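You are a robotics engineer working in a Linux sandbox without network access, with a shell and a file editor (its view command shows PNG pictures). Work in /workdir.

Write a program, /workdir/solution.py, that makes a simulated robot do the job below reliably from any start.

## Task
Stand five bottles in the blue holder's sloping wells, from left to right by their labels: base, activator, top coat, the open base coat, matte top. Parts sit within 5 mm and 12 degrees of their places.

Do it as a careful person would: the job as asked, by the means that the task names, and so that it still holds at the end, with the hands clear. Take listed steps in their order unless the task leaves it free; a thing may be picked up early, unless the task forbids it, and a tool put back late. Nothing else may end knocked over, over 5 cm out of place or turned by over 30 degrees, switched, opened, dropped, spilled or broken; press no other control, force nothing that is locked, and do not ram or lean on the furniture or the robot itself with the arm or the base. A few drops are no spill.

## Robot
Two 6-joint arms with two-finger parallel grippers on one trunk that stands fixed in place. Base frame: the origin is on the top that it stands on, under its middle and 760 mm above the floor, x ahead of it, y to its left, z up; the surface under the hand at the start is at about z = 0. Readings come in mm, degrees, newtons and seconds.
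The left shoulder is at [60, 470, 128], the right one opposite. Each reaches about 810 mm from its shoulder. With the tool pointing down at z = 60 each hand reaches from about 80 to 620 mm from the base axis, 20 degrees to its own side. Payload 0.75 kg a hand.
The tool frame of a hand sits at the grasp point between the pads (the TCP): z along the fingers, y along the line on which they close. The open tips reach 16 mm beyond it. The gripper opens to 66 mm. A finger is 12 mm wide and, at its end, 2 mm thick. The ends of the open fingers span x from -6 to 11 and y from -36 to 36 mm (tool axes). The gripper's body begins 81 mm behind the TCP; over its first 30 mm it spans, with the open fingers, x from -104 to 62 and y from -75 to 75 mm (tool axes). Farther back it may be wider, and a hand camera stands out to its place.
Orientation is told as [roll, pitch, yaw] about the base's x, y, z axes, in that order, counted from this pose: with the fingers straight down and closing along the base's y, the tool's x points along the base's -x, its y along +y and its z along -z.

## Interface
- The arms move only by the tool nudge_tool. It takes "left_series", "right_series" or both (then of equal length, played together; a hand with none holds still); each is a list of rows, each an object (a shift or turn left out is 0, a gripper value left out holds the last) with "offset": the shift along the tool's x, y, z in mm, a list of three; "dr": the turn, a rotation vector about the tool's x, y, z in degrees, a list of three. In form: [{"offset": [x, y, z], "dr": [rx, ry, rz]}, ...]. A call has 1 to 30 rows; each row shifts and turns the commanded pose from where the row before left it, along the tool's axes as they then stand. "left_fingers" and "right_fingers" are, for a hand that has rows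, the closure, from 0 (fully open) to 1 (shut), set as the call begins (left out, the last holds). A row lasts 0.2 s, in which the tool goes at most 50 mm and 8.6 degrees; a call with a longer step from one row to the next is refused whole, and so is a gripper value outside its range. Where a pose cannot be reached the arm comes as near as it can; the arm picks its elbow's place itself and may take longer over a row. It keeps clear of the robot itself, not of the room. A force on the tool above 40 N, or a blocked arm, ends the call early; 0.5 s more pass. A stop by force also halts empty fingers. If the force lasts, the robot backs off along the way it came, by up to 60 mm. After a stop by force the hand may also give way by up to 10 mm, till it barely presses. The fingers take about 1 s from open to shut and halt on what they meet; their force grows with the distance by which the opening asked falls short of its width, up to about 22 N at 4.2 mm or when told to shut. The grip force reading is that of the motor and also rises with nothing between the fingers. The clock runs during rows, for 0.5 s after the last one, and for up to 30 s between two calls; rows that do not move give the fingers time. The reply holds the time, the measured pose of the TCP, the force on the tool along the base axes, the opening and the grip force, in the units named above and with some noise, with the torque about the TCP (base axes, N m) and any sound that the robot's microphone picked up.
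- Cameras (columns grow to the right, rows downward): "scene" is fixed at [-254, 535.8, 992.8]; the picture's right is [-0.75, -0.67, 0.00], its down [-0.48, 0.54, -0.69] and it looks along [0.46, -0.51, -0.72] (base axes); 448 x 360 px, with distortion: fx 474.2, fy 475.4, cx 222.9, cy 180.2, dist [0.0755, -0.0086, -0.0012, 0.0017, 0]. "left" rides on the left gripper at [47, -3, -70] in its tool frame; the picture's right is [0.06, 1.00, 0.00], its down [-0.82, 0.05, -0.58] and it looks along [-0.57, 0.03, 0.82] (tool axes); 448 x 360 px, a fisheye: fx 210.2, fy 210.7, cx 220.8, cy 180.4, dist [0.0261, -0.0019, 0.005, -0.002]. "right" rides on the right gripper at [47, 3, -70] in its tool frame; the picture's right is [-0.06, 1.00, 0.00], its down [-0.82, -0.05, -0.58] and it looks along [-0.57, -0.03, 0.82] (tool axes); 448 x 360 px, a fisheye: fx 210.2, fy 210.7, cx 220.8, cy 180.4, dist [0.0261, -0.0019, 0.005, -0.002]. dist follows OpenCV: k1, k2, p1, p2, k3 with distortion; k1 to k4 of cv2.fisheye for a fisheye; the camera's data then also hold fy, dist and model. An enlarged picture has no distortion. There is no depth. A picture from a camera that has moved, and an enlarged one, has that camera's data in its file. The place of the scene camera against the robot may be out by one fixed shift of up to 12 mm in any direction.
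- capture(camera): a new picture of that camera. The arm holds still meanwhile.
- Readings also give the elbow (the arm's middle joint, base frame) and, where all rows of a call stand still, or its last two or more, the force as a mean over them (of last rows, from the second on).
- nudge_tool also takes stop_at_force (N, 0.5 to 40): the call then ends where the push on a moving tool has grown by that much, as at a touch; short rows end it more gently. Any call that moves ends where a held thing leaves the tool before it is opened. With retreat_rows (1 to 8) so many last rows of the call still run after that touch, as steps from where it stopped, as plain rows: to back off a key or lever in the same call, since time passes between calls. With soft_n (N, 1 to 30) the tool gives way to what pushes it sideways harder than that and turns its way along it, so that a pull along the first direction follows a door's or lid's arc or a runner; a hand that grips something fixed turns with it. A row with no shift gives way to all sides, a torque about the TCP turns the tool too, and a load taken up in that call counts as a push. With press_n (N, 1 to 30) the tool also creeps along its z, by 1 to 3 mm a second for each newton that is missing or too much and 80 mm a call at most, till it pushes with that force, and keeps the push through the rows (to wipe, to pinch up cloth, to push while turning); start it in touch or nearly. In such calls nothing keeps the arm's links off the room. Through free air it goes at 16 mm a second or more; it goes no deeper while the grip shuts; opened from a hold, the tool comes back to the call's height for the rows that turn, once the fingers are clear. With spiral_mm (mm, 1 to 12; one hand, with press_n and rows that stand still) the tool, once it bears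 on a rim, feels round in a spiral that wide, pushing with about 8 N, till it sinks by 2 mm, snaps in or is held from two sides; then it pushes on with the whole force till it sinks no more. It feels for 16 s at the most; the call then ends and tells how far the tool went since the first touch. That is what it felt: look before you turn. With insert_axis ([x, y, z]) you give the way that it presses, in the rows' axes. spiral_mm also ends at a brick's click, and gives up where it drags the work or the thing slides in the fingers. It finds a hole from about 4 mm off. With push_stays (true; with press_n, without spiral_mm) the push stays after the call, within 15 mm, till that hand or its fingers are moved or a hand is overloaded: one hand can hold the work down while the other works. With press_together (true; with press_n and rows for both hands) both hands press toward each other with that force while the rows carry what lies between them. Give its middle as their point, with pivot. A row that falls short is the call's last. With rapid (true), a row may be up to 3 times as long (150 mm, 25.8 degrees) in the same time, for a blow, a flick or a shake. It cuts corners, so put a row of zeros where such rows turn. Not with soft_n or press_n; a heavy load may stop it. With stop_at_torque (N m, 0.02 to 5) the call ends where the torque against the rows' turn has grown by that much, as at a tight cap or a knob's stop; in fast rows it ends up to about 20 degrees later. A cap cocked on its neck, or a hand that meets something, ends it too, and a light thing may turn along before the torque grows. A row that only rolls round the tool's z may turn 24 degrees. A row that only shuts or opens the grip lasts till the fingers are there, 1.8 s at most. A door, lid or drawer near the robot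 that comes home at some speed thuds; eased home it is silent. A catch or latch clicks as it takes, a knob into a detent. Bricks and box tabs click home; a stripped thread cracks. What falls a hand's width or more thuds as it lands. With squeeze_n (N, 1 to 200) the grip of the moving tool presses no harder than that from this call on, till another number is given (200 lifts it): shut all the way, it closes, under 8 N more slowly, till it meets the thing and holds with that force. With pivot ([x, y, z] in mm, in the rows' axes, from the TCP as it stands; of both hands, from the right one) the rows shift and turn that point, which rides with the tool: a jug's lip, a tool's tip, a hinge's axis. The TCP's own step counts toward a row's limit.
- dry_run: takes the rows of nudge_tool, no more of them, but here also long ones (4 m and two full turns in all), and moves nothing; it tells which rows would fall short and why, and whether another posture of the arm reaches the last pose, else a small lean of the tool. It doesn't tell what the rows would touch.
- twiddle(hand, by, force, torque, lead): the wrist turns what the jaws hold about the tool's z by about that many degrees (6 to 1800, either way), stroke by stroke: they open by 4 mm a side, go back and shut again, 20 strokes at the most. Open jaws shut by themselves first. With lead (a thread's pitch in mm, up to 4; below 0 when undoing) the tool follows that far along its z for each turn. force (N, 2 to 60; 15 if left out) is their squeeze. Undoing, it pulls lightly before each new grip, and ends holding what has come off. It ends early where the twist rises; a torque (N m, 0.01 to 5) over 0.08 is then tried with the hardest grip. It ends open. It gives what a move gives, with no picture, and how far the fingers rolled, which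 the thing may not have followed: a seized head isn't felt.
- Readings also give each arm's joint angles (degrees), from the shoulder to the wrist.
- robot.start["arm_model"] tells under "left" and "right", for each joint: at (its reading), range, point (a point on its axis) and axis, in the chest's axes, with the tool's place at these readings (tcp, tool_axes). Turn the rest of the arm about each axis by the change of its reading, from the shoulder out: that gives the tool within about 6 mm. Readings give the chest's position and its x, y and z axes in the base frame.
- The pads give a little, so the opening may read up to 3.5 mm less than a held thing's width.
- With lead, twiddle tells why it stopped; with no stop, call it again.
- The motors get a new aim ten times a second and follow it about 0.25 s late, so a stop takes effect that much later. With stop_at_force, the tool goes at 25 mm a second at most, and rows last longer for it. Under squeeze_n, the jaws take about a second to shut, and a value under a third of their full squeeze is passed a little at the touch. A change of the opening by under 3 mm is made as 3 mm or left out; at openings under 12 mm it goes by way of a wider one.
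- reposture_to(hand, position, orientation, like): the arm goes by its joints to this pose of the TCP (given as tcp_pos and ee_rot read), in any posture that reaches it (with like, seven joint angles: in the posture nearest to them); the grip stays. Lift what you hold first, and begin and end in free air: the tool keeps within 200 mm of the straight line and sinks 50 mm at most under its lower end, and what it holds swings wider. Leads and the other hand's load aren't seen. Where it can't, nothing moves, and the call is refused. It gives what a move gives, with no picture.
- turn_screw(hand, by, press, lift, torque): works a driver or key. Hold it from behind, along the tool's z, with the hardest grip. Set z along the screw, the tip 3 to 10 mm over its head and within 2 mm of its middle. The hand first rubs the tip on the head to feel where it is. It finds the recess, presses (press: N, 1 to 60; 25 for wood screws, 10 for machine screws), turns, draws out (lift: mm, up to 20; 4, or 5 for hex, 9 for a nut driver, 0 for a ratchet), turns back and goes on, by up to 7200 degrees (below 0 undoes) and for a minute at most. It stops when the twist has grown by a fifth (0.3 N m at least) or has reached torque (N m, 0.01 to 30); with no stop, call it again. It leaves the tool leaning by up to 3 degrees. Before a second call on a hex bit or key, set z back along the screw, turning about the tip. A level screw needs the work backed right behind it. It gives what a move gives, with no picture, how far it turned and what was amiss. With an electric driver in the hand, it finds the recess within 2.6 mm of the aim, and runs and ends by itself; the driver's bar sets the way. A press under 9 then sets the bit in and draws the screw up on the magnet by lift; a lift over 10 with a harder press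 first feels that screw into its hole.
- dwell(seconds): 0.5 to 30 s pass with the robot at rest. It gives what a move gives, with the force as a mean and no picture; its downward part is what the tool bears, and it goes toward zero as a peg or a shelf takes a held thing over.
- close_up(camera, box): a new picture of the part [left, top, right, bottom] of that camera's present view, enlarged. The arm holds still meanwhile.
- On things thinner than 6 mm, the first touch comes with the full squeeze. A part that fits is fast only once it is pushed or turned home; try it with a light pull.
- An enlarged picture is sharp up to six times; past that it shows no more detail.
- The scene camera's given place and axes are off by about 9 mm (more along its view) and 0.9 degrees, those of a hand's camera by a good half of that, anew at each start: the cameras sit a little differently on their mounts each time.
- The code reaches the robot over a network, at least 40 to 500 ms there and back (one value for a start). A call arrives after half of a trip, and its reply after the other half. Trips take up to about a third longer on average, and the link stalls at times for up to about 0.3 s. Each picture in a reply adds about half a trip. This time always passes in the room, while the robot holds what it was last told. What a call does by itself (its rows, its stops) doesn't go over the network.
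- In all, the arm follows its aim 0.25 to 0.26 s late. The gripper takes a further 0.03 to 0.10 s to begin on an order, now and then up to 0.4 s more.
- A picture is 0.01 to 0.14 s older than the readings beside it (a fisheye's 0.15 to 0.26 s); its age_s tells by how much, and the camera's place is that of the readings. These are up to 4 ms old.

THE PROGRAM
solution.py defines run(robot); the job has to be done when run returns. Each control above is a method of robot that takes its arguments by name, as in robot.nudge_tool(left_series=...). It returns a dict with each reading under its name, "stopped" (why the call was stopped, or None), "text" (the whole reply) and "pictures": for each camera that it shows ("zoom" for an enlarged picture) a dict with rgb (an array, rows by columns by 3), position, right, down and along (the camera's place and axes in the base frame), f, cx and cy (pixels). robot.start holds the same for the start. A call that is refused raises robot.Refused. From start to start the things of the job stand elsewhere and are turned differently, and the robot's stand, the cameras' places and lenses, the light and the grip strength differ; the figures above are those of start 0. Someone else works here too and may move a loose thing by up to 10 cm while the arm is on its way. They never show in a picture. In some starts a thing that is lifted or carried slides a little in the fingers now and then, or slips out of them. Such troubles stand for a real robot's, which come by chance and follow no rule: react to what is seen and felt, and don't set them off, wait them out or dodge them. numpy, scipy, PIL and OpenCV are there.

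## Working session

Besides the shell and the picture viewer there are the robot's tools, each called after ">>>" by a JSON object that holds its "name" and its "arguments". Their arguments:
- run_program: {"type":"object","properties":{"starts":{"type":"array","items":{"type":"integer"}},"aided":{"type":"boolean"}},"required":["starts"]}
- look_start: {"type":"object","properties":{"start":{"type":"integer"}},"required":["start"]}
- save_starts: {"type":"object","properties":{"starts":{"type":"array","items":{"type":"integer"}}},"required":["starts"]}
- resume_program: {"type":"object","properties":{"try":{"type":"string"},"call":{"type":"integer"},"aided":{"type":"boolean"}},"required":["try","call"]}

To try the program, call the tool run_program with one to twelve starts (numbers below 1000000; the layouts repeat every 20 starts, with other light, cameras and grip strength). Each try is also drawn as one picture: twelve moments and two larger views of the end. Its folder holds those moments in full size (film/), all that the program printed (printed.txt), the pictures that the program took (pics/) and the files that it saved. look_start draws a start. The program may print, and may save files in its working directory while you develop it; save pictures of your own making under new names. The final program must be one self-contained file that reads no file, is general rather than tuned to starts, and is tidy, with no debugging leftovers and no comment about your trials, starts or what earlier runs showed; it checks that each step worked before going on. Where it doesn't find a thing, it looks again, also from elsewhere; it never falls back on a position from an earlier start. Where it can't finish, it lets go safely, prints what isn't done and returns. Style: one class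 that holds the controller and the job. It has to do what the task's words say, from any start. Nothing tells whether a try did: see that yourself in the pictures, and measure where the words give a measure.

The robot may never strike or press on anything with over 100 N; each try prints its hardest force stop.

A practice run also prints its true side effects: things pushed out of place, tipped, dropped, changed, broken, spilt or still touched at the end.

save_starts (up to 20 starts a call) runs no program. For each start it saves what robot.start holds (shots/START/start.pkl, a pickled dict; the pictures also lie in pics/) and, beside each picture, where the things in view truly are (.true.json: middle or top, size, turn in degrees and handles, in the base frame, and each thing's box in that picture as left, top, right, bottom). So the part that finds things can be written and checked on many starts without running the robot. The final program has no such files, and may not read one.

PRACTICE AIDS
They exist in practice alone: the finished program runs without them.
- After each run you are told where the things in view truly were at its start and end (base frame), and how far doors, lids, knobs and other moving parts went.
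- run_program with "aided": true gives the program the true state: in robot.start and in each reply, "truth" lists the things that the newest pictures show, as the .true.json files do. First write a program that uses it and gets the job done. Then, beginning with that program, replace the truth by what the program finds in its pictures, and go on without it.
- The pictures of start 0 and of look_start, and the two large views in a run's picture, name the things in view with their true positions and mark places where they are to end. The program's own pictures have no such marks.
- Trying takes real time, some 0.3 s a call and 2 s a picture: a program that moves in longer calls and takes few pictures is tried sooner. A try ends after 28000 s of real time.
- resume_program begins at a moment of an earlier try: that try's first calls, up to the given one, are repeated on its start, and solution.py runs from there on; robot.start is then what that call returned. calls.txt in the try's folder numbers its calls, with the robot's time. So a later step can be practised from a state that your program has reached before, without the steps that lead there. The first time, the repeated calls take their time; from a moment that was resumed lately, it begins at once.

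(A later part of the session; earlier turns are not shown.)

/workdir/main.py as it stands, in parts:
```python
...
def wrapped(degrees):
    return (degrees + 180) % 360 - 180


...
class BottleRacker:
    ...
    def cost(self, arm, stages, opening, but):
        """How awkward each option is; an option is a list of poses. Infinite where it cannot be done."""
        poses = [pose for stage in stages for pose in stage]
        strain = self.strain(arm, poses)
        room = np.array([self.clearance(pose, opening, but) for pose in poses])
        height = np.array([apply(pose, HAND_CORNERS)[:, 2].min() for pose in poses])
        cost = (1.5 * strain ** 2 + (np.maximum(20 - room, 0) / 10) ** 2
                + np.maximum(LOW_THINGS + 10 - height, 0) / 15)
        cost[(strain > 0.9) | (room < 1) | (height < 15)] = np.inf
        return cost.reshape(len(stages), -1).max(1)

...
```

```bash
cd /workdir && sed -n 800,1124p main.py; cat dev3.py
```

```text
            return np.median(patch.reshape(-1, 3), 0) + 4

        band, shoulder = colour(BODY, shape.band - np.array([0.6, 1.0, 1.4])), colour(12.3, [34.5, 35.5, 36.5])
        cap = colour(8, [52, 56, 60, 64], 12)
        return (band[0] > 1.3 * band[2] and band[1] > 1.1 * band[2]
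                and (shoulder[1] > band[1]) == (shape is PALE) and (cap[0] < 0.55 * band[0]) == (shape is not OPEN))

    # ------------------------------------------------------------------ finding the bottles

    def bottle(self, label):
        return next((bottle for bottle in self.bottles if bottle.label == label), None)

    def forget(self, *bottles):
        self.bottles = [kept for kept in self.bottles if not any(kept is bottle for bottle in bottles)]

    def is_new(self, pose, within):
        middle = apply(pose, BODY * Z)
        return all(norm((apply(bottle.pose, BODY * Z) - middle)[:2]) > within for bottle in self.bottles)

    def name(self, bottle, label):
        self.forget(self.bottle(label))
        bottle.label, bottle.number = label, list(LABELS).index(label)

    def measure_new(self, arm, point):
        """Measures the unknown bottle that stands, or after a mishap lies, nearest to the point."""
        view, guesses = self.look(arm), []
        for axes in [[Z], heading(np.arange(0, 360, 15))][:1 + self.mishap]:
            spots = [spot for spot in self.spot_bottles(view, axes, point) if self.is_new(spot.pose, 26)]
            if spots:
                guesses.append(max(spots, key=lambda spot: spot.score - norm(spot.pose[:3, 3] - point) / 150).pose)
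        if not guesses:
            return None, view
        view = self.look(arm, np.vstack([self.box_of(guess, PALE, 12) for guess in guesses]))
        guesses += [twisted(guess, np.r_[0, 0, 0, yaw * Z]) for guess in guesses[1:] for yaw in (-10, 10)]
        fits = [(*self.fit_bottle(view, shape, guesses, (8, 4), 14), shape) for shape in SHAPES]
        fits = [(pose, share, shape if self.has_colours(view, pose, shape) else None)
                for pose, share, shape in fits if share > 0.6]
        if not fits:
            return None, view
        pose, _, shape = max(fits, key=lambda fit: (fit[2] is not None, fit[1]))
        return Record(pose=self.level(view, pose), shape=shape, label=None, seated=False), view

    def inspect(self, point):
        """Takes a near look at what was spotted here, from more sides until its label can be read."""
        bottle = None
        for azimuth in (10, 50, -35, 90, -75, 130, -115):
            offsets = np.array([0, -15, 15] + [-30, 30, -50, 50] * (bottle is None))
            arm = self.go_and_see(point * [1, 1, 0] + 45 * Z, azimuth + offsets, 105)
            if arm is None:
                continue
            self.forget(bottle)
            seen, view = self.measure_new(arm, point)
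            bottle = seen or bottle
            if bottle is None:
                return
            self.bottles.append(bottle)
            point = bottle.pose[:3, 3]
            label = seen and seen.shape and self.read_label(view, seen)
            if label:
                self.name(bottle, label)
            if label or bottle.shape is None or bottle.pose[2, 2] < 0.7:
                return

    def name_last_of_shape(self):
        """A bottle whose label cannot be seen is known if it is the only one left of its shape."""
        for shape in SHAPES:
            labels = [label for label in LABELS if LABELS[label].shape is shape and not self.bottle(label)]
            unnamed = [bottle for bottle in self.bottles if bottle.shape is shape and not bottle.label]
            if len(labels) == len(unnamed) == 1:
                self.name(unnamed[0], labels[0])

    def find_bottles(self):
        """Looks over the table from one station after another until every bottle is known."""
        axes = np.r_[[Z], heading(np.arange(0, 360, 30))][:None if self.mishap else 1]
        for station in STATIONS:
            if all(map(self.bottle, LABELS)):
                return
            spots = [spot for arm in self.arms[::-1] if self.visit(arm, station)
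                     for spot in self.spot_bottles(self.look(arm), axes)]
            tried = []
            for spot in sorted(spots, key=lambda spot: norm(spot.pose[:2, 3]) / 500 - spot.score):
                point = apply(spot.pose, BODY * Z)
                if self.is_new(spot.pose, 35) and all(norm(point - other) > 25 for other in tried):
                    tried.append(point)
                    self.inspect(point)
                    self.name_last_of_shape()
                if all(map(self.bottle, LABELS)):
                    return

    # ------------------------------------------------------------------ planning

    @staticmethod
    def grasp_pose(bottle, azimuth, tilt, back=0.0):
        """Tool pose on the bottle's cap or neck, tilted against its axis, this far before the grasp."""
        rot = swing(Z, bottle.pose[:3, 2]) @ pointing(azimuth, tilt)
        return frame(apply(bottle.pose, bottle.shape.grip * Z), rot) @ frame(-(7 + back) * Z)

    @staticmethod
    def holding(hold, target, spin):
        """Tool pose that brings a bottle held like this to the target, the hand spun round the bottle."""
        rot = target[:3, :3] @ pointing(spin, angle(-hold[:3, 2], Z))
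        rot = swing(rot @ hold[:3, 2], target[:3, 2]) @ rot
        return frame(target[:3, 3] - rot @ hold[:3, 3], rot)

    def insertion(self, hold, number, spin):
        """Tool poses with the bottle upright before its well, over it and in it."""
        before = self.holder @ frame(WELLS[number] + [-50, 0, LOW_THINGS + 18 - HOLDER_TOP])
        return [self.holding(hold, target, spin)
                for target in (before, self.well_pose(number, 22), self.well_pose(number))]

    def spins(self, arm, bottle, hold):
        """The spins with which this arm might put the bottle in, and their costs."""
        spins = np.arange(-80, 81, 8)
        stages = [self.insertion(hold, bottle.number, spin) for spin in spins]
        return spins, self.cost(arm, stages, 28, bottle) + abs(spins) / 250

    @staticmethod
    def facing_cost(hold, spins):
        """Favours the spins that bring the label to the front."""
        side = azimuth_of(hold[2, :2])
        return abs(wrapped(spins - side)) / 120

    def plan(self, bottle):
        """Arms, azimuths and tilts with which the bottle can be taken and put in, the best first."""
        lying, options = bottle.pose[2, 2] < 0.7, []
        azimuths = [azimuth_of(bottle.pose[:3, 2])] if lying else np.arange(-120, 121, 8)
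        for arm in self.arms:
            for tilt in (62, 70, 78, 86) if lying else (30, 36, 42, 48, 55):
                stages = [[self.grasp_pose(bottle, azimuth, tilt, back) for back in (0, 30, 85)]
                          for azimuth in azimuths]
                holds = [inv(stage[0]) @ bottle.pose for stage in stages]
                spins, costs = self.spins(arm, bottle, holds[0])
                for azimuth, hold, cost in zip(azimuths, holds, self.cost(arm, stages, 34, bottle)):
                    cost += (costs + self.facing_cost(hold, spins)).min() + abs(tilt - 40) / 60
                    if np.isfinite(cost):
                        options.append((cost, arm, azimuth, tilt))
        return [option[1:] for option in sorted(options, key=lambda option: option[0])]

    # ------------------------------------------------------------------ handling a bottle

    def measure_free(self, arm, bottle, search):
        """Measures a bottle that the hand is nearing; forgets it if it is not there any more."""
        view = self.look(arm, self.box_of(bottle.pose, bottle.shape, search + 3))
        pose, share = self.fit_bottle(view, bottle.shape, [bottle.pose], (6, 3), search)
        found = share > 0.55 and distance(pose, bottle.pose) < search + 8
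        if found:
            bottle.pose = self.level(view, pose)
        if not found or self.read_label(view, bottle) not in (None, bottle.label):
            self.forget(bottle)
            self.mishap = True
            raise RuntimeError("it is not where it was")

    def measure_held(self, arm, spread=(3, 3)):
        """Measures how the bottle sits in the fingers, where it may have slid; gives the picture."""
        bottle = arm.load
        if arm.gap < bottle.shape.width[0]:
            raise RuntimeError("it has slipped out of the fingers")
        view = self.look(arm, np.r_[self.box_of(bottle.pose, bottle.shape, 6), around(bottle.pose[:3, 3], 45)])
        pose, share = self.fit_bottle(view, bottle.shape, [bottle.pose], spread, 0)
        if share < 0.62:
            tool = self.pose_of(arm)
            guesses = [tool @ frame(rot=turn(pivot * Y)) @ arm.hold @ frame(-slide * Z)
                       for slide in (0, 5, 10, 15, 20, 25) for pivot in (-20, -10, 0, 10, 20)]
            slid, slid_share = self.fit_bottle(view, bottle.shape, guesses, (3, 3), 3)
            if slid_share > share + 0.12:
                pose, share = slid, slid_share
        if share > 0.45:
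            arm.hold, bottle.pose = inv(self.pose_of(arm)) @ pose, pose
        view.shows_load = share > 0.45
        return view

    def pick(self, bottle):
        """Takes the bottle and lifts it; gives the arm."""
        for arm, azimuth, tilt in self.plan(bottle)[:12]:
            if self.travel(arm, self.grasp_pose(bottle, azimuth, tilt, 85),
                           [self.grasp_pose(bottle, azimuth, tilt)], opening=34):
                break
        else:
            raise RuntimeError("no hand can take it to its well")
        self.measure_free(arm, bottle, 22)
        for back in (30, 8, 0, 0, 0):
            if bottle.pose[2, 2] < 0.7:
                azimuth = azimuth_of(bottle.pose[:3, 2])
            self.glide(arm, self.grasp_pose(bottle, azimuth, tilt, back), 60 if back > 8 else 30)
            self.measure_free(arm, bottle, 9 if back > 8 else 4)
            off = (inv(self.pose_of(arm)) @ self.grasp_pose(bottle, azimuth, tilt))[:3, 3]
            if (abs(off) < [2, 1.5, 2]).all():
                break
        if norm(off) > 6:
            raise RuntimeError("the hand does not get to it")
        self.set_fingers(arm, 0)
        if not bottle.shape.width[0] < arm.gap < bottle.shape.width[1]:
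            raise RuntimeError("the fingers did not get hold of it")
        upright = bottle.pose[2, 2] > 0.7
        bottle.rest = bottle.pose if upright else frame(apply(bottle.pose, BODY * Z) - BODY * Z)
        arm.load, arm.hold = bottle, inv(self.pose_of(arm)) @ bottle.pose
        self.glide(arm, shifted(self.pose_of(arm), 45 * bottle.rest[:3, 2]), 60)
        self.measure_held(arm)
        return arm

    def bring(self, arm):
        """Carries the bottle to before its well and measures the holder there; gives the spin."""
        bottle = arm.load
        for _ in range(4):
            spins, costs = self.spins(arm, bottle, arm.hold)
            costs += self.facing_cost(arm.hold, spins)
            for spin in spins[costs.argsort()[:np.isfinite(costs).sum()]]:
                before, *then = self.insertion(arm.hold, bottle.number, spin)
                if self.travel(arm, before, then):
                    break
            else:
                raise RuntimeError("this hand cannot reach the well")
            expected, view = self.holder, self.measure_held(arm)
            if not (self.measure_holder(view, expected, 18) or self.sight_holder(arm)):
                self.find_holder([arm])
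            elif distance(self.holder, expected) < 25 and angle(self.holder[:3, 0], expected[:3, 0]) < 10:
                return spin
        raise RuntimeError("the holder does not stay in sight")

    def insert(self, arm, spin):
        """Lines the bottle up with its well and lowers it in, looking at both after every step."""
        bottle = arm.load
        height, steps = None, [(22, 2.0), (8, 2.0), (1, 1.5), (-9, 0.5), (-16, 0.0)]
        for _ in range(14):
            height, back = steps[0]
            target = self.well_pose(bottle.number, height, back)
            self.glide(arm, self.holding(arm.hold, target, spin), 70 if height > 20 else 30)
            view = self.measure_held(arm, (3, 3) if height > 0 else (0.6, 0.6))
            seen = self.measure_holder(view, self.holder, 10 if height > 20 else 3) and view.shows_load
            off = (inv(self.well_pose(bottle.number, height, back)) @ bottle.pose)[:3, 3]
            if height > 0 and not seen:
                raise RuntimeError("the bottle and its well cannot be made out")
            if height < 0 and height + off[2] < -13:
                return
            if height < 0 and off[2] > 7:
                steps = [(8, 2.0), (1, 1.5), (-9, 0.5), (-16, 0.0)]
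            elif len(steps) > 1 and (height < 0 or norm(off[:2]) < (2.0 if height < 5 else 4.0)):
                steps = steps[1:]
            elif len(steps) == 1 and height + off[2] < -10:
                return
        raise RuntimeError("it does not go into its well")

    def let_go(self, arm):
        """Opens the fingers a little and draws the hand back along them."""
        arm.load = None
        self.set_fingers(arm, max(arm.gap + 14, 28))
        self.glide(arm, self.pose_of(arm) @ frame(-45 * Z), 60)

    def sits_in_well(self, arm, bottle):
        """Whether the bottle shows at the bottom of its well; notes its pose where it is stuck higher."""
        seat = self.well_pose(bottle.number)
        view = self.look(arm, np.r_[self.box_of(seat, bottle.shape, 12), around(seat[:3, 3], 60)])
        self.measure_holder(view, self.holder, 6)
        guesses = [self.well_pose(bottle.number, height) for height in (-WELL_DEPTH, -12, -4)]
        pose, share = self.fit_bottle(view, bottle.shape, guesses[:1], (1.5, 1.5), 0)
        if share < 0.6:
            pose, share = self.fit_bottle(view, bottle.shape, guesses, (3, 3), 4)
        if share < 0.5:
            self.forget(bottle)
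            self.mishap = True
            return False
        bottle.pose = pose
        bottle.seated = distance(pose, guesses[0]) < 5 and angle(pose[:3, 2], guesses[0][:3, 2]) < 9
        return bottle.seated

    def rack(self, label):
        if self.holder is None:
            self.find_holder(self.arms)
        if not self.bottle(label):
            self.find_bottles()
        bottle = self.bottle(label)
        if not bottle:
            raise RuntimeError("it was not found")
        arm = self.pick(bottle)
        self.insert(arm, self.bring(arm))
        self.let_go(arm)
        if not self.sits_in_well(arm, bottle):
            raise RuntimeError("it is not seen sitting in its well")

    def free_hand(self, arm):
        """After a failed step: puts a held bottle back where it stood, and takes the open hand away."""
        bottle = arm.load
        if bottle and arm.gap > bottle.shape.width[0]:
            self.glide(arm, shifted(self.pose_of(arm), 25 * bottle.pose[:3, 2] * (bottle.pose[2, 2] > 0.7)), 40)
            spins = np.arange(-120, 121, 15)
            stages = [[self.holding(arm.hold, bottle.rest @ frame(h * Z), spin) for h in (25, 0)] for spin in spins]
            for above, down in [stages[k] for k in self.cost(arm, stages, 30, bottle).argsort()[:8]]:
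                if self.travel(arm, above, [down]):
                    self.glide(arm, down, 25)
                    break
            else:
                raise RuntimeError("there is no way to put it down")
        elif bottle:
            self.forget(bottle)
            self.mishap = True
        if bottle or distance(arm.read, arm.park) > 30 and self.lowest(arm, self.pose_of(arm)) < TALL_THINGS:
            self.let_go(arm)

    # ------------------------------------------------------------------ the job

    def attempt(self, what, step, *arguments):
        try:
            step(*arguments)
            return True
        except (RuntimeError, self.robot.Refused) as trouble:
            print(f"{what}: {trouble}")
            return False

    def undone(self):
        return [label for label in LABELS if not (self.bottle(label) and self.bottle(label).seated)]

    def run(self):
        if all([self.attempt("getting ready", self.calibrate_camera, arm) for arm in self.arms]):
            for label in list(LABELS) * 2:
                for _ in range(3):
                    if label in self.undone() and not self.attempt(label, self.rack, label):
                        for arm in self.arms:
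                            self.attempt("letting go", self.free_hand, arm)
        for arm in self.arms:
            self.attempt("parking", self.park, arm)
        print("Not in their wells: " + ", ".join(self.undone()) if self.undone() else "All five bottles are in.")


def run(robot):
    BottleRacker(robot).run()


import pickle, time, traceback
np.set_printoptions(suppress=True,linewidth=200,precision=2)
_out=open('dev.txt','w')
def P(*a): print(*a,file=_out,flush=True)
class Log:
    def __init__(s,robot): s._r=robot; s.start=robot.start; s.Refused=robot.Refused; s.log=[('start',{},robot.start)]
    def __getattr__(s,n):
        f=getattr(s._r,n)
        def g(**k):
            r=f(**k); s.log.append((n,k,r))
            if r.get('stopped'): P('   STOPPED',len(s.log)-1,r['stopped'])
            extra=[l for l in r['text'].split('\n') if n=='nudge_tool' and not l.startswith(('t:','left_','right_','chest','left joints','right joints'))]
            if extra: P('   TEXT',len(s.log)-1,extra)
            if n=='dry_run' and 'short' in r['text']: P('   DRY',len(s.log)-1,r['text'][:330])
            return r
        return g
    def save(s): pickle.dump(s.log,open('log.pkl','wb'))
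def _pp(p): return f'{p[:3,3].round(1)} ax{p[:3,2].round(2)}'
class Dev(BottleRacker):
    def N(self): return len(self.robot.log)-1
    def draw(self,view,pose,outline,mask):
        if not hasattr(view,'dbg'): view.dbg=np.clip(view.rgb[...,::-1]**.8*3.03,0,255).astype(np.uint8).copy(); view.n=self.N()
        rows,uv,nr=self.in_picture(view,pose,outline(apply(inv(pose),view.pose[:3,3])),mask)
        if len(rows):
            o,s=self.find_edges(view,uv,nr,rows[:,9:],2.5)
            for (u,v),ok in zip(uv,(abs(o)<1)&(s>3)): cv2.circle(view.dbg,(int(u*8),int(v*8)),7,(0,255,0) if ok else (0,0,255),-1,cv2.LINE_AA,3)
        cv2.imwrite(f'fit{view.n:03d}.jpg',view.dbg)
    def fit(self,view,guess,outline,spread,search,mask):
        pose,share=super().fit(view,guess,outline,spread,search,mask)
        if outline==self.holder_outline: self.draw(view,pose,outline,mask); P('     holderfit',self.N(),'%.2f'%share,twist(guess,pose).round(1),pose[:3,3].round(1))
        if spread==(6,.15) and share>.6: P('   finger %.2f'%share,pose[:3,3])
        return pose,share
    def fit_bottle(self,view,shape,guesses,spread,search):
        pose,share=super().fit_bottle(view,shape,guesses,spread,search)
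        self.draw(view,pose,lambda e:self.bottle_outline(shape,e),self.cover(view)); P('     fit',self.N(),shape.name,len(guesses),'%.2f'%share,twist(guesses[0],pose).round(1),_pp(pose))
        return pose,share
    def spot_bottles(self,view,axes,near=None):
        S=super().spot_bottles(view,axes,near)
        i=np.clip(view.rgb[...,::-1],0,255).astype(np.uint8).copy()
        for s in S:
            a,b=project(view,apply(s.pose,[[0,0,0],[0,0,s.shape.top]])).astype(int); cv2.line(i,tuple(a),tuple(b),(0,255,0),1); cv2.putText(i,f'{s.shape.name[0]}{s.score*100:.0f}',tuple(a),0,.4,(255,0,0),1)
        cv2.imwrite(f'spot{self.N():03d}_{len(axes)}.jpg',i)
        P('   spots',self.N(),' '.join(f'{s.shape.name[0]}{s.score:.2f}({s.pose[0,3]:.0f},{s.pose[1,3]:.0f}{"" if s.pose[2,2]>.5 else " L%.0f"%azimuth_of(s.pose[:3,2])})' for s in S)); return S
    def spot_holder(self,view):
        g=super().spot_holder(view); P('   spot_holder',self.N(),None if g is None else (g[:3,3],round(azimuth_of(g[:3,0])))); return g
    def has_colours(self,view,pose,shape):
        r=super().has_colours(view,pose,shape)
        c=lambda radius,heights,arc=9:(np.median(self.unrolled(view,pose,radius,np.linspace(-arc,arc,15),np.array(heights,float)).reshape(-1,3),0)+4).round().astype(int)
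        P('     colours',shape.name,r,'band',c(BODY,shape.band-np.array([.6,1,1.4])),'sh',c(12.3,[34.5,35.5,36.5]),'cap',c(8,[52,56,60,64],12)); return r
    def read_label(self,view,bottle):
        arcs,heights=np.arange(-20,20,1/PRINT_SCALE),np.arange(28.6,19.4,-1/PRINT_SCALE)
        strip=self.strokes(self.unrolled(view,bottle.pose,BODY,arcs,heights)[...,1].copy(),.25)
        sc=np.array([cv2.matchTemplate(strip,w,cv2.TM_CCOEFF_NORMED).max() for w in self.words.values()])
        r=super().read_label(view,bottle); P('     read',r,sc,'yaw %.0f'%(azimuth_of(bottle.pose[:3,0])-90)); return r
    def inspect(self,point): P('  inspect',self.N(),point); return super().inspect(point)
    def plan(self,b):
        t=time.time(); r=super().plan(b); P('  plan',b.label,_pp(b.pose),len(r),[(a.name,int(z),t_) for a,z,t_ in r[:3]],'%.1fs'%(time.time()-t)); return r
    def travel(self,arm,goal,then=(),opening=None):
        r=super().travel(arm,goal,then,opening); P('   travel',self.N(),arm.name,_pp(goal),r,'err',twist(self.pose_of(arm),goal).round(1) if r else '','lean',arm.lean[:2]); return r
    def glide(self,arm,goal,speed):
        super().glide(arm,goal,speed); P('    glide',self.N(),'err',twist(self.pose_of(arm),goal).round(1),'F',self.robot.log[-1][2][arm.name+'_contact_force'],'gap',arm.gap)
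    def measure_held(self,arm,spread=(3,3)):
        h=arm.hold; v=super().measure_held(arm,spread); d=inv(h)@arm.hold
        if norm(d[:3,3])>4: print('   SLID',arm.load.label,self.N(),d[:3,3].round(1),np.degrees(d[:2,2]).round(1)); P('   SLID',d[:3,3])
        return v
    def measure_holder(self,view,guess,search):
        r=super().measure_holder(view,guess,search); b=view.arm.load
        if b: d=inv(self.well_pose(b.number,0))@b.pose; P('     REL',d[:3,3].round(1),np.degrees(d[:2,2]).round(1))
        return r
    def insert(self,arm,spin): P('  insert spin',spin); return super().insert(arm,spin)
    def rack(self,label): P('==',label,self.N()); return super().rack(label)
    def attempt(self,what,step,*a):
        r=super().attempt(what,step,*a)
        if not r: P('  FAILED',what,self.N()); print('    at call',self.N())
        return r
def run(robot):
    robot=Log(robot)
    try: Dev(robot).run()
    finally: robot.save()
```

```bash
cd /workdir && cat t9.py
```

```text
import pickle,json,glob,time
exec(open('main.py').read())
np.set_printoptions(suppress=True,linewidth=200,precision=2)
NM=['dip base bottle','activator bottle','top coat bottle','base coat gel bottle','matte top coat bottle']
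SH={7:100,4:-50,8:-50,11:-50,10:-100,13:-100,19:-100}
def layout(s):
    T={}
    for f in glob.glob(f'shots/{s}/pics/*.true.json'):
        for t in json.load(open(f))['things']: T[t['name']]=t
    J=BottleRacker(Record(start=pickle.load(open(f'shots/{s}/start.pkl','rb'))))
    J.holder=frame([412,SH.get(s,0),30])
    J.bottles=[Record(label=l,number=k,shape=LABELS[l].shape,seated=False,pose=frame([*T[n]['centre'][:2],0],turn((T[n]['yaw']+90)*Z))) for k,(l,n) in enumerate(zip(LABELS,NM))]
    return J
def show(J,b):
    o=J.plan(b)
    if not o: return 'NONE'
    a,az,t=o[0]; g=J.grasp_pose(b,az,t); hold=inv(g)@b.pose
    sp,c=J.spins(a,b,hold); k=(c+J.facing_cost(hold,sp)).argmin(); ins=J.insertion(hold,b.number,sp[k])
    gs=[J.grasp_pose(b,az,t,x) for x in (0,30,85)]
    return f'{a.name[0]} {az:4.0f} t{t} s{sp[k]:3d} f{azimuth_of((ins[0]@hold)[:3,0]):4.0f} {J.strain(a,gs).max():.1f}/{J.strain(a,ins).max():.1f} c{min(J.clearance(p,34,b) for p in gs):3.0f}/{min(99,*(J.clearance(p,28,b) for p in ins)):2.0f}'
if __name__=='__main__':
  for s in range(20):
    J=layout(s); out=[]; t=time.time()
    for b in J.bottles: out.append(show(J,b)); b.seated=True; b.pose=J.well_pose(b.number)
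    print('%2d'%s,' | '.join(out))
  print(time.time()-t)
```

```bash
cd /workdir && python3 - <<'E'
s=open('main.py').read()
s=s.replace("(np.maximum(20 - room, 0) / 10) ** 2","(np.maximum(15 - room, 0) / 9) ** 2")
s=s.replace("self.cost(arm, stages, 28, bottle) + abs(spins) / 250","self.cost(arm, stages, 28, bottle) + (spins / 60) ** 2")
s=s.replace("+ abs(tilt - 40) / 60\n","+ abs(tilt - 42) / 50\n")
s=s.replace("return abs(wrapped(spins - side)) / 120","return abs(wrapped(spins - side)) / 200")
s=s.replace("height, steps = None, [(22, 2.0), (8, 2.0), (1, 1.5), (-9, 0.5), (-16, 0.0)]","steps = [(22, 2.0), (8, 2.0), (1, 1.5), (-9, 0.5), (-16, 0.0)]")
open('main.py','w').write(s)
E
python3 t9.py; cat main.py dev3.py > solution.py; python3 -c "import solution; print(solution.run)"
```

```text
 0 l   40 t36 s -8 f  19 0.0/0.0 c 13/46 | r   16 t42 s 32 f  -4 0.0/0.3 c 15/13 | r   40 t42 s  8 f   3 0.1/0.0 c 46/14 | r    8 t42 s 24 f  13 0.1/0.3 c 73/10 | r   24 t42 s -8 f  14 0.0/0.0 c120/16
 1 l   40 t42 s -8 f   1 0.0/0.0 c 18/48 | r    8 t42 s 32 f   2 0.0/0.3 c 42/13 | r   40 t42 s  8 f  -4 0.0/0.0 c 42/14 | r    8 t42 s 24 f  17 0.1/0.3 c 88/10 | r   24 t42 s -8 f   1 0.0/0.0 c116/16
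 2 l   16 t42 s -8 f   6 0.0/0.0 c 17/44 | r    8 t42 s 32 f  -3 0.0/0.3 c 42/13 | r   40 t42 s  8 f   1 0.1/0.0 c 31/14 | r    8 t42 s 24 f   9 0.0/0.3 c105/10 | r   16 t42 s  0 f   2 0.0/0.0 c121/16
 3 l   24 t42 s -8 f   2 0.0/0.0 c 15/34 | r   24 t42 s 32 f   9 0.0/0.3 c 39/13 | r   32 t42 s  8 f  -4 0.0/0.0 c 27/14 | r    8 t42 s 24 f  24 0.1/0.3 c117/10 | r   24 t42 s  0 f   4 0.0/0.0 c114/16
 4 l   32 t42 s  0 f   5 0.0/0.0 c 20/44 | r   16 t42 s 24 f   2 0.0/0.2 c 45/12 | r   24 t42 s  8 f   5 0.0/0.0 c 22/14 | r    0 t42 s 24 f  21 0.0/0.5 c 63/10 | r   16 t42 s  0 f   4 0.0/0.0 c127/16
 5 l   24 t42 s -8 f   2 0.0/0.0 c 17/40 | r   24 t42 s 32 f  -0 0.1/0.3 c 21/13 | r   40 t42 s  8 f  -0 0.1/0.0 c 59/14 | r    8 t42 s 24 f  15 0.1/0.3 c 75/10 | r   24 t42 s -8 f  11 0.0/0.0 c132/16
 6 l   48 t42 s -8 f   3 0.2/0.0 c 15/37 | r   24 t42 s 32 f  19 0.1/0.3 c 38/13 | r   40 t42 s  8 f  16 0.1/0.0 c 52/14 | r    8 t42 s 24 f  17 0.1/0.3 c 78/10 | r   24 t42 s -8 f   4 0.0/0.0 c129/16
 7 l   16 t42 s  0 f  29 0.0/0.0 c 13/39 | l   16 t42 s 24 f   4 0.0/0.0 c 57/12 | l   40 t42 s  8 f  -3 0.0/0.0 c 38/14 | l    8 t42 s 16 f   1 0.0/0.3 c100/ 8 | l    8 t42 s  0 f  -3 0.0/0.1 c132/16
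 8 l    0 t42 s -8 f  58 0.0/0.0 c 18/43 | r   16 t42 s 24 f   8 0.0/0.2 c 41/12 | r   32 t42 s  8 f  14 0.1/0.0 c 34/14 | r    0 t42 s 24 f  17 0.0/0.5 c 98/10 | r   16 t42 s  0 f  -1 0.0/0.0 c122/16
 9 l   32 t42 s -8 f   8 0.0/0.0 c 15/40 | r   24 t42 s 32 f   1 0.0/0.3 c 33/13 | r   40 t42 s  8 f  -0 0.1/0.0 c 43/14 | r    8 t42 s 24 f  11 0.1/0.3 c101/10 | r   16 t42 s  0 f   4 0.0/0.0 c126/16
10 r   24 t42 s  0 f  12 0.0/0.1 c 32/45 | r   16 t42 s 24 f  -3 0.1/0.4 c 35/12 | r   24 t42 s  8 f  16 0.0/0.0 c 22/14 | r    0 t36 s 24 f  15 0.1/0.5 c 57/10 | r   16 t42 s  0 f  -1 0.0/0.0 c122/16
11 l   32 t42 s -8 f  32 0.0/0.0 c 14/39 | r   16 t42 s 24 f   1 0.0/0.2 c 31/12 | r   32 t42 s  8 f   6 0.2/0.0 c 36/14 | r    8 t42 s 24 f   7 0.1/0.5 c 82/10 | r   24 t42 s -8 f  10 0.0/0.0 c124/16
12 l   -8 t42 s -8 f  42 0.0/0.0 c 15/41 | r   24 t42 s 32 f  22 0.0/0.3 c 41/13 | r   32 t42 s  8 f  -5 0.0/0.0 c 19/14 | r    8 t42 s 24 f  15 0.1/0.3 c107/10 | r   24 t42 s  0 f  -3 0.0/0.0 c114/16
13 r   24 t42 s  0 f  14 0.0/0.1 c 17/42 | r   16 t42 s 24 f   8 0.0/0.4 c 19/12 | r   24 t42 s  8 f   9 0.0/0.0 c 42/14 | r   -8 t36 s 24 f  32 0.0/0.5 c 53/10 | r   16 t42 s -8 f   4 0.0/0.0 c137/16
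14 l   48 t42 s -8 f  22 0.1/0.0 c 12/32 | r   24 t42 s 32 f  15 0.0/0.3 c 28/13 | r   32 t42 s  8 f  10 0.0/0.0 c 29/14 | r    8 t42 s 24 f  13 0.1/0.3 c 85/10 | r   24 t42 s -8 f  20 0.0/0.0 c120/16
15 l   24 t42 s -8 f  -1 0.0/0.0 c 15/48 | r    8 t42 s 32 f   3 0.0/0.3 c 35/13 | r   40 t42 s  8 f  25 0.1/0.0 c 41/14 | r    8 t42 s 24 f  17 0.1/0.3 c 81/10 | r   24 t42 s -8 f  22 0.0/0.0 c129/16
16 l   32 t42 s  0 f   1 0.0/0.0 c 34/46 | r    0 t42 s 32 f   3 0.0/0.3 c 29/13 | r   32 t42 s  8 f  -2 0.0/0.0 c 24/14 | r    8 t42 s 24 f  31 0.1/0.3 c101/10 | r   24 t42 s -8 f  12 0.0/0.0 c112/16
17 l    0 t42 s -8 f  24 0.0/0.0 c 17/40 | r   24 t42 s 32 f  10 0.1/0.3 c 58/13 | r   40 t42 s  8 f  -0 0.1/0.0 c 42/14 | r    8 t42 s 24 f  17 0.1/0.3 c 97/10 | r   24 t42 s  0 f   1 0.0/0.0 c117/16
18 l   -8 t42 s -8 f  54 0.0/0.0 c 17/40 | r    0 t42 s 32 f   1 0.0/0.3 c 53/13 | r   40 t42 s  8 f  -0 0.1/0.0 c 31/14 | r    8 t42 s 24 f  13 0.1/0.3 c106/10 | r   16 t42 s  0 f   1 0.0/0.0 c118/16
19 r   24 t42 s  0 f  16 0.1/0.1 c 16/53 | r   16 t42 s 24 f   0 0.1/0.4 c 27/12 | r   24 t42 s  8 f  24 0.0/0.0 c 35/14 | r   -8 t36 s 24 f  29 0.0/0.5 c 43/10 | r   24 t42 s -8 f  -0 0.1/0.0 c129/16
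3.8138725757598877
<function run at 0x7f60cc490ea0>
```

>>> {"name": "run_program", "arguments": {"starts": [300]}}

```text
start 300: the program crashed; ended at 253 s after 176 calls; force stops 0; side effects: base gel is still touched; picture: runs/012_start300/film.png
truly, at the start (base frame, mm): dip base bottle middle [239.0, 78.0, 26.0], turned -23.0 degrees; activator bottle middle [220.0, -52.0, 26.0], turned -110.0 degrees; top coat bottle middle [313.0, 149.0, 26.0], turned -55.0 degrees; base coat gel bottle middle [294.0, -140.0, 26.0], turned -93.0 degrees; matte top coat bottle middle [212.0, 1.0, 26.0], turned -44.0 degrees; top coat brush cap middle [313.0, 149.0, 42.0], turned -55.0 degrees; lilac powder lid middle [325.0, 225.0, 28.0], turned -75.0 degrees; white powder lid middle [415.0, 235.0, 28.0], turned -65.0 degrees; activator brush cap middle [220.0, -52.0, 42.0], turned -110.0 degrees; lilac powder jar middle [325.0, 225.0, 15.0], turned -75.0 degrees; white powder jar middle [415.0, 235.0, 15.0], turned -65.0 degrees; base coat gel brush cap middle [354.0, -52.0, 9.0], turned 15.0 degrees; green-stand nail tip middle [311.0, -246.0, 36.0], turned -20.0 degrees; gold-stand nail tip middle [236.0, -216.0, 36.0], turned -28.0 degrees; teal marble ink brush cap middle [435.0, -265.0, 40.0], turned -115.0 degrees; matte top coat brush cap middle [212.0, 1.0, 40.0], turned -44.0 degrees
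truly, at the end (base frame, mm): dip base bottle middle [403.0, 83.0, 35.0], turned -67.0 degrees; activator bottle middle [426.0, 41.0, 35.0], turned 160.0 degrees; top coat bottle middle [402.0, 0.0, 35.0], turned -95.0 degrees; base coat gel bottle middle [429.0, -41.0, 43.0], turned -79.0 degrees; matte top coat bottle middle [212.0, 1.0, 26.0], turned -44.0 degrees; top coat brush cap middle [408.0, 0.0, 49.0], turned -95.0 degrees; hexagon bottle holder middle [412.0, 0.0, 15.0], turned -90.0 degrees; activator brush cap middle [433.0, 41.0, 49.0], turned 160.0 degrees; base coat gel brush cap middle [354.0, -52.0, 9.0], turned 15.0 degrees; dip base brush cap middle [410.0, 83.0, 49.0], turned -67.0 degrees; glitter finger rest middle [319.0, 2.0, 11.0], turned -90.0 degrees; sanding bit middle [315.0, 441.0, 23.0], turned to 0.0 degrees (shut 0.0, open 360.0); emery board middle [215.0, 430.0, 2.0], turned -87.0 degrees; teal marble ink brush cap middle [435.0, -265.0, 40.0], turned -115.0 degrees; buffing block middle [235.0, 265.0, 13.0], turned -102.0 degrees; teal marble ink bottle middle [435.0, -265.0, 26.0], turned -115.0 degrees
truly, parts that move: sanding bit turns from 0 (shut) to 360 (open) degrees: 0 at the start, 0 to 0 on the way, 0 at the end
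ep,*a)
  File "solution.py", line 1102, in attempt
    step(*arguments)
    ~~~~^^^^^^^^^^^^
  File "solution.py", line 1197, in rack
    def rack(self,label): P('==',label,self.N()); return super().rack(label)
                                                         ~~~~~~~~~~~~^^^^^^^
  File "solution.py", line 1074, in rack
    self.insert(arm, self.bring(arm))
    ~~~~~~~~~~~^^^^^^^^^^^^^^^^^^^^^^
  File "solution.py", line 1196, in insert
    def insert(self,arm,spin): P('  insert spin',spin); return super().insert(arm,spin)
                                                               ~~~~~~~~~~~~~~^^^^^^^^^^
  File "solution.py", line 1027, in insert
    view = self.measure_held(arm, (3, 3) if height > 0 else (0.6, 0.6))
  File "solution.py", line 1189, in measure_held
    h=arm.hold; v=super().measure_held(arm,spread); d=inv(h)@arm.hold
                  ~~~~~~~~~~~~~~~~~~~~^^^^^^^^^^^^
  File "solution.py", line 963, in measure_held
    slid, slid_share = self.fit_bottle(view, bottle.shape, guesses, (3, 3), 3)
                       ~~~~~~~~~~~~~~~^^^^^^^^^^^^^^^^^^^^^^^^^^^^^^^^^^^^^^^^
  File "solution.py", line 1160, in fit_bottle
    pose,share=super().fit_bottle(view,shape,guesses,spread,search)
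               ~~~~~~~~~~~~~~~~~~^^^^^^^^^^^^^^^^^^^^^^^^^^^^^^^^^^
  File "solution.py", line 701, in fit_bottle
    return max(map(fit_from, guesses), key=lambda fit: fit[1])
  File "solution.py", line 697, in fit_from
    pose, share = self.fit(view, guess, outline, spread, search, mask)
                  ~~~~~~~~^^^^^^^^^^^^^^^^^^^^^^^^^^^^^^^^^^^^^^^^^^^^
  File "solution.py", line 1155, in fit
    pose,share=super().fit(view,guess,outline,spread,search,mask)
               ~~~~~~~~~~~^^^^^^^^^^^^^^^^^^^^^^^^^^^^^^^^^^^^^^^
  File "solution.py", line 658, in fit
    rows, uv, normals = self.in_picture(view, pose, outline(apply(inv(pose), eye)), mask)
                        ~~~~~~~~~~~~~~~^^^^^^^^^^^^^^^^^^^^^^^^^^^^^^^^^^^^^^^^^^^^^^^^^^
  File "solution.py", line 632, in in_picture
    shown = sample(mask, uv[None], 1.0)[0] < 0.01
            ~~~~~~^^^^^^^^^^^^^^^^^^^^^
  File "solution.py", line 151, in sample
    return cv2.remap(image, uv[..., 0], uv[..., 1], cv2.INTER_LINEAR, borderValue=(outside,) * 4)
           ~~~~~~~~~^^^^^^^^^^^^^^^^^^^^^^^^^^^^^^^^^^^^^^^^^^^^^^^^^^^^^^^^^^^^^^^^^^^^^^^^^^^^^
cv2.error: OpenCV(4.12.0) /io/opencv/modules/imgproc/src/imgwarp.cpp:1703: error: (-215:Assertion failed) !_map1.empty() in function 'remap'
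```

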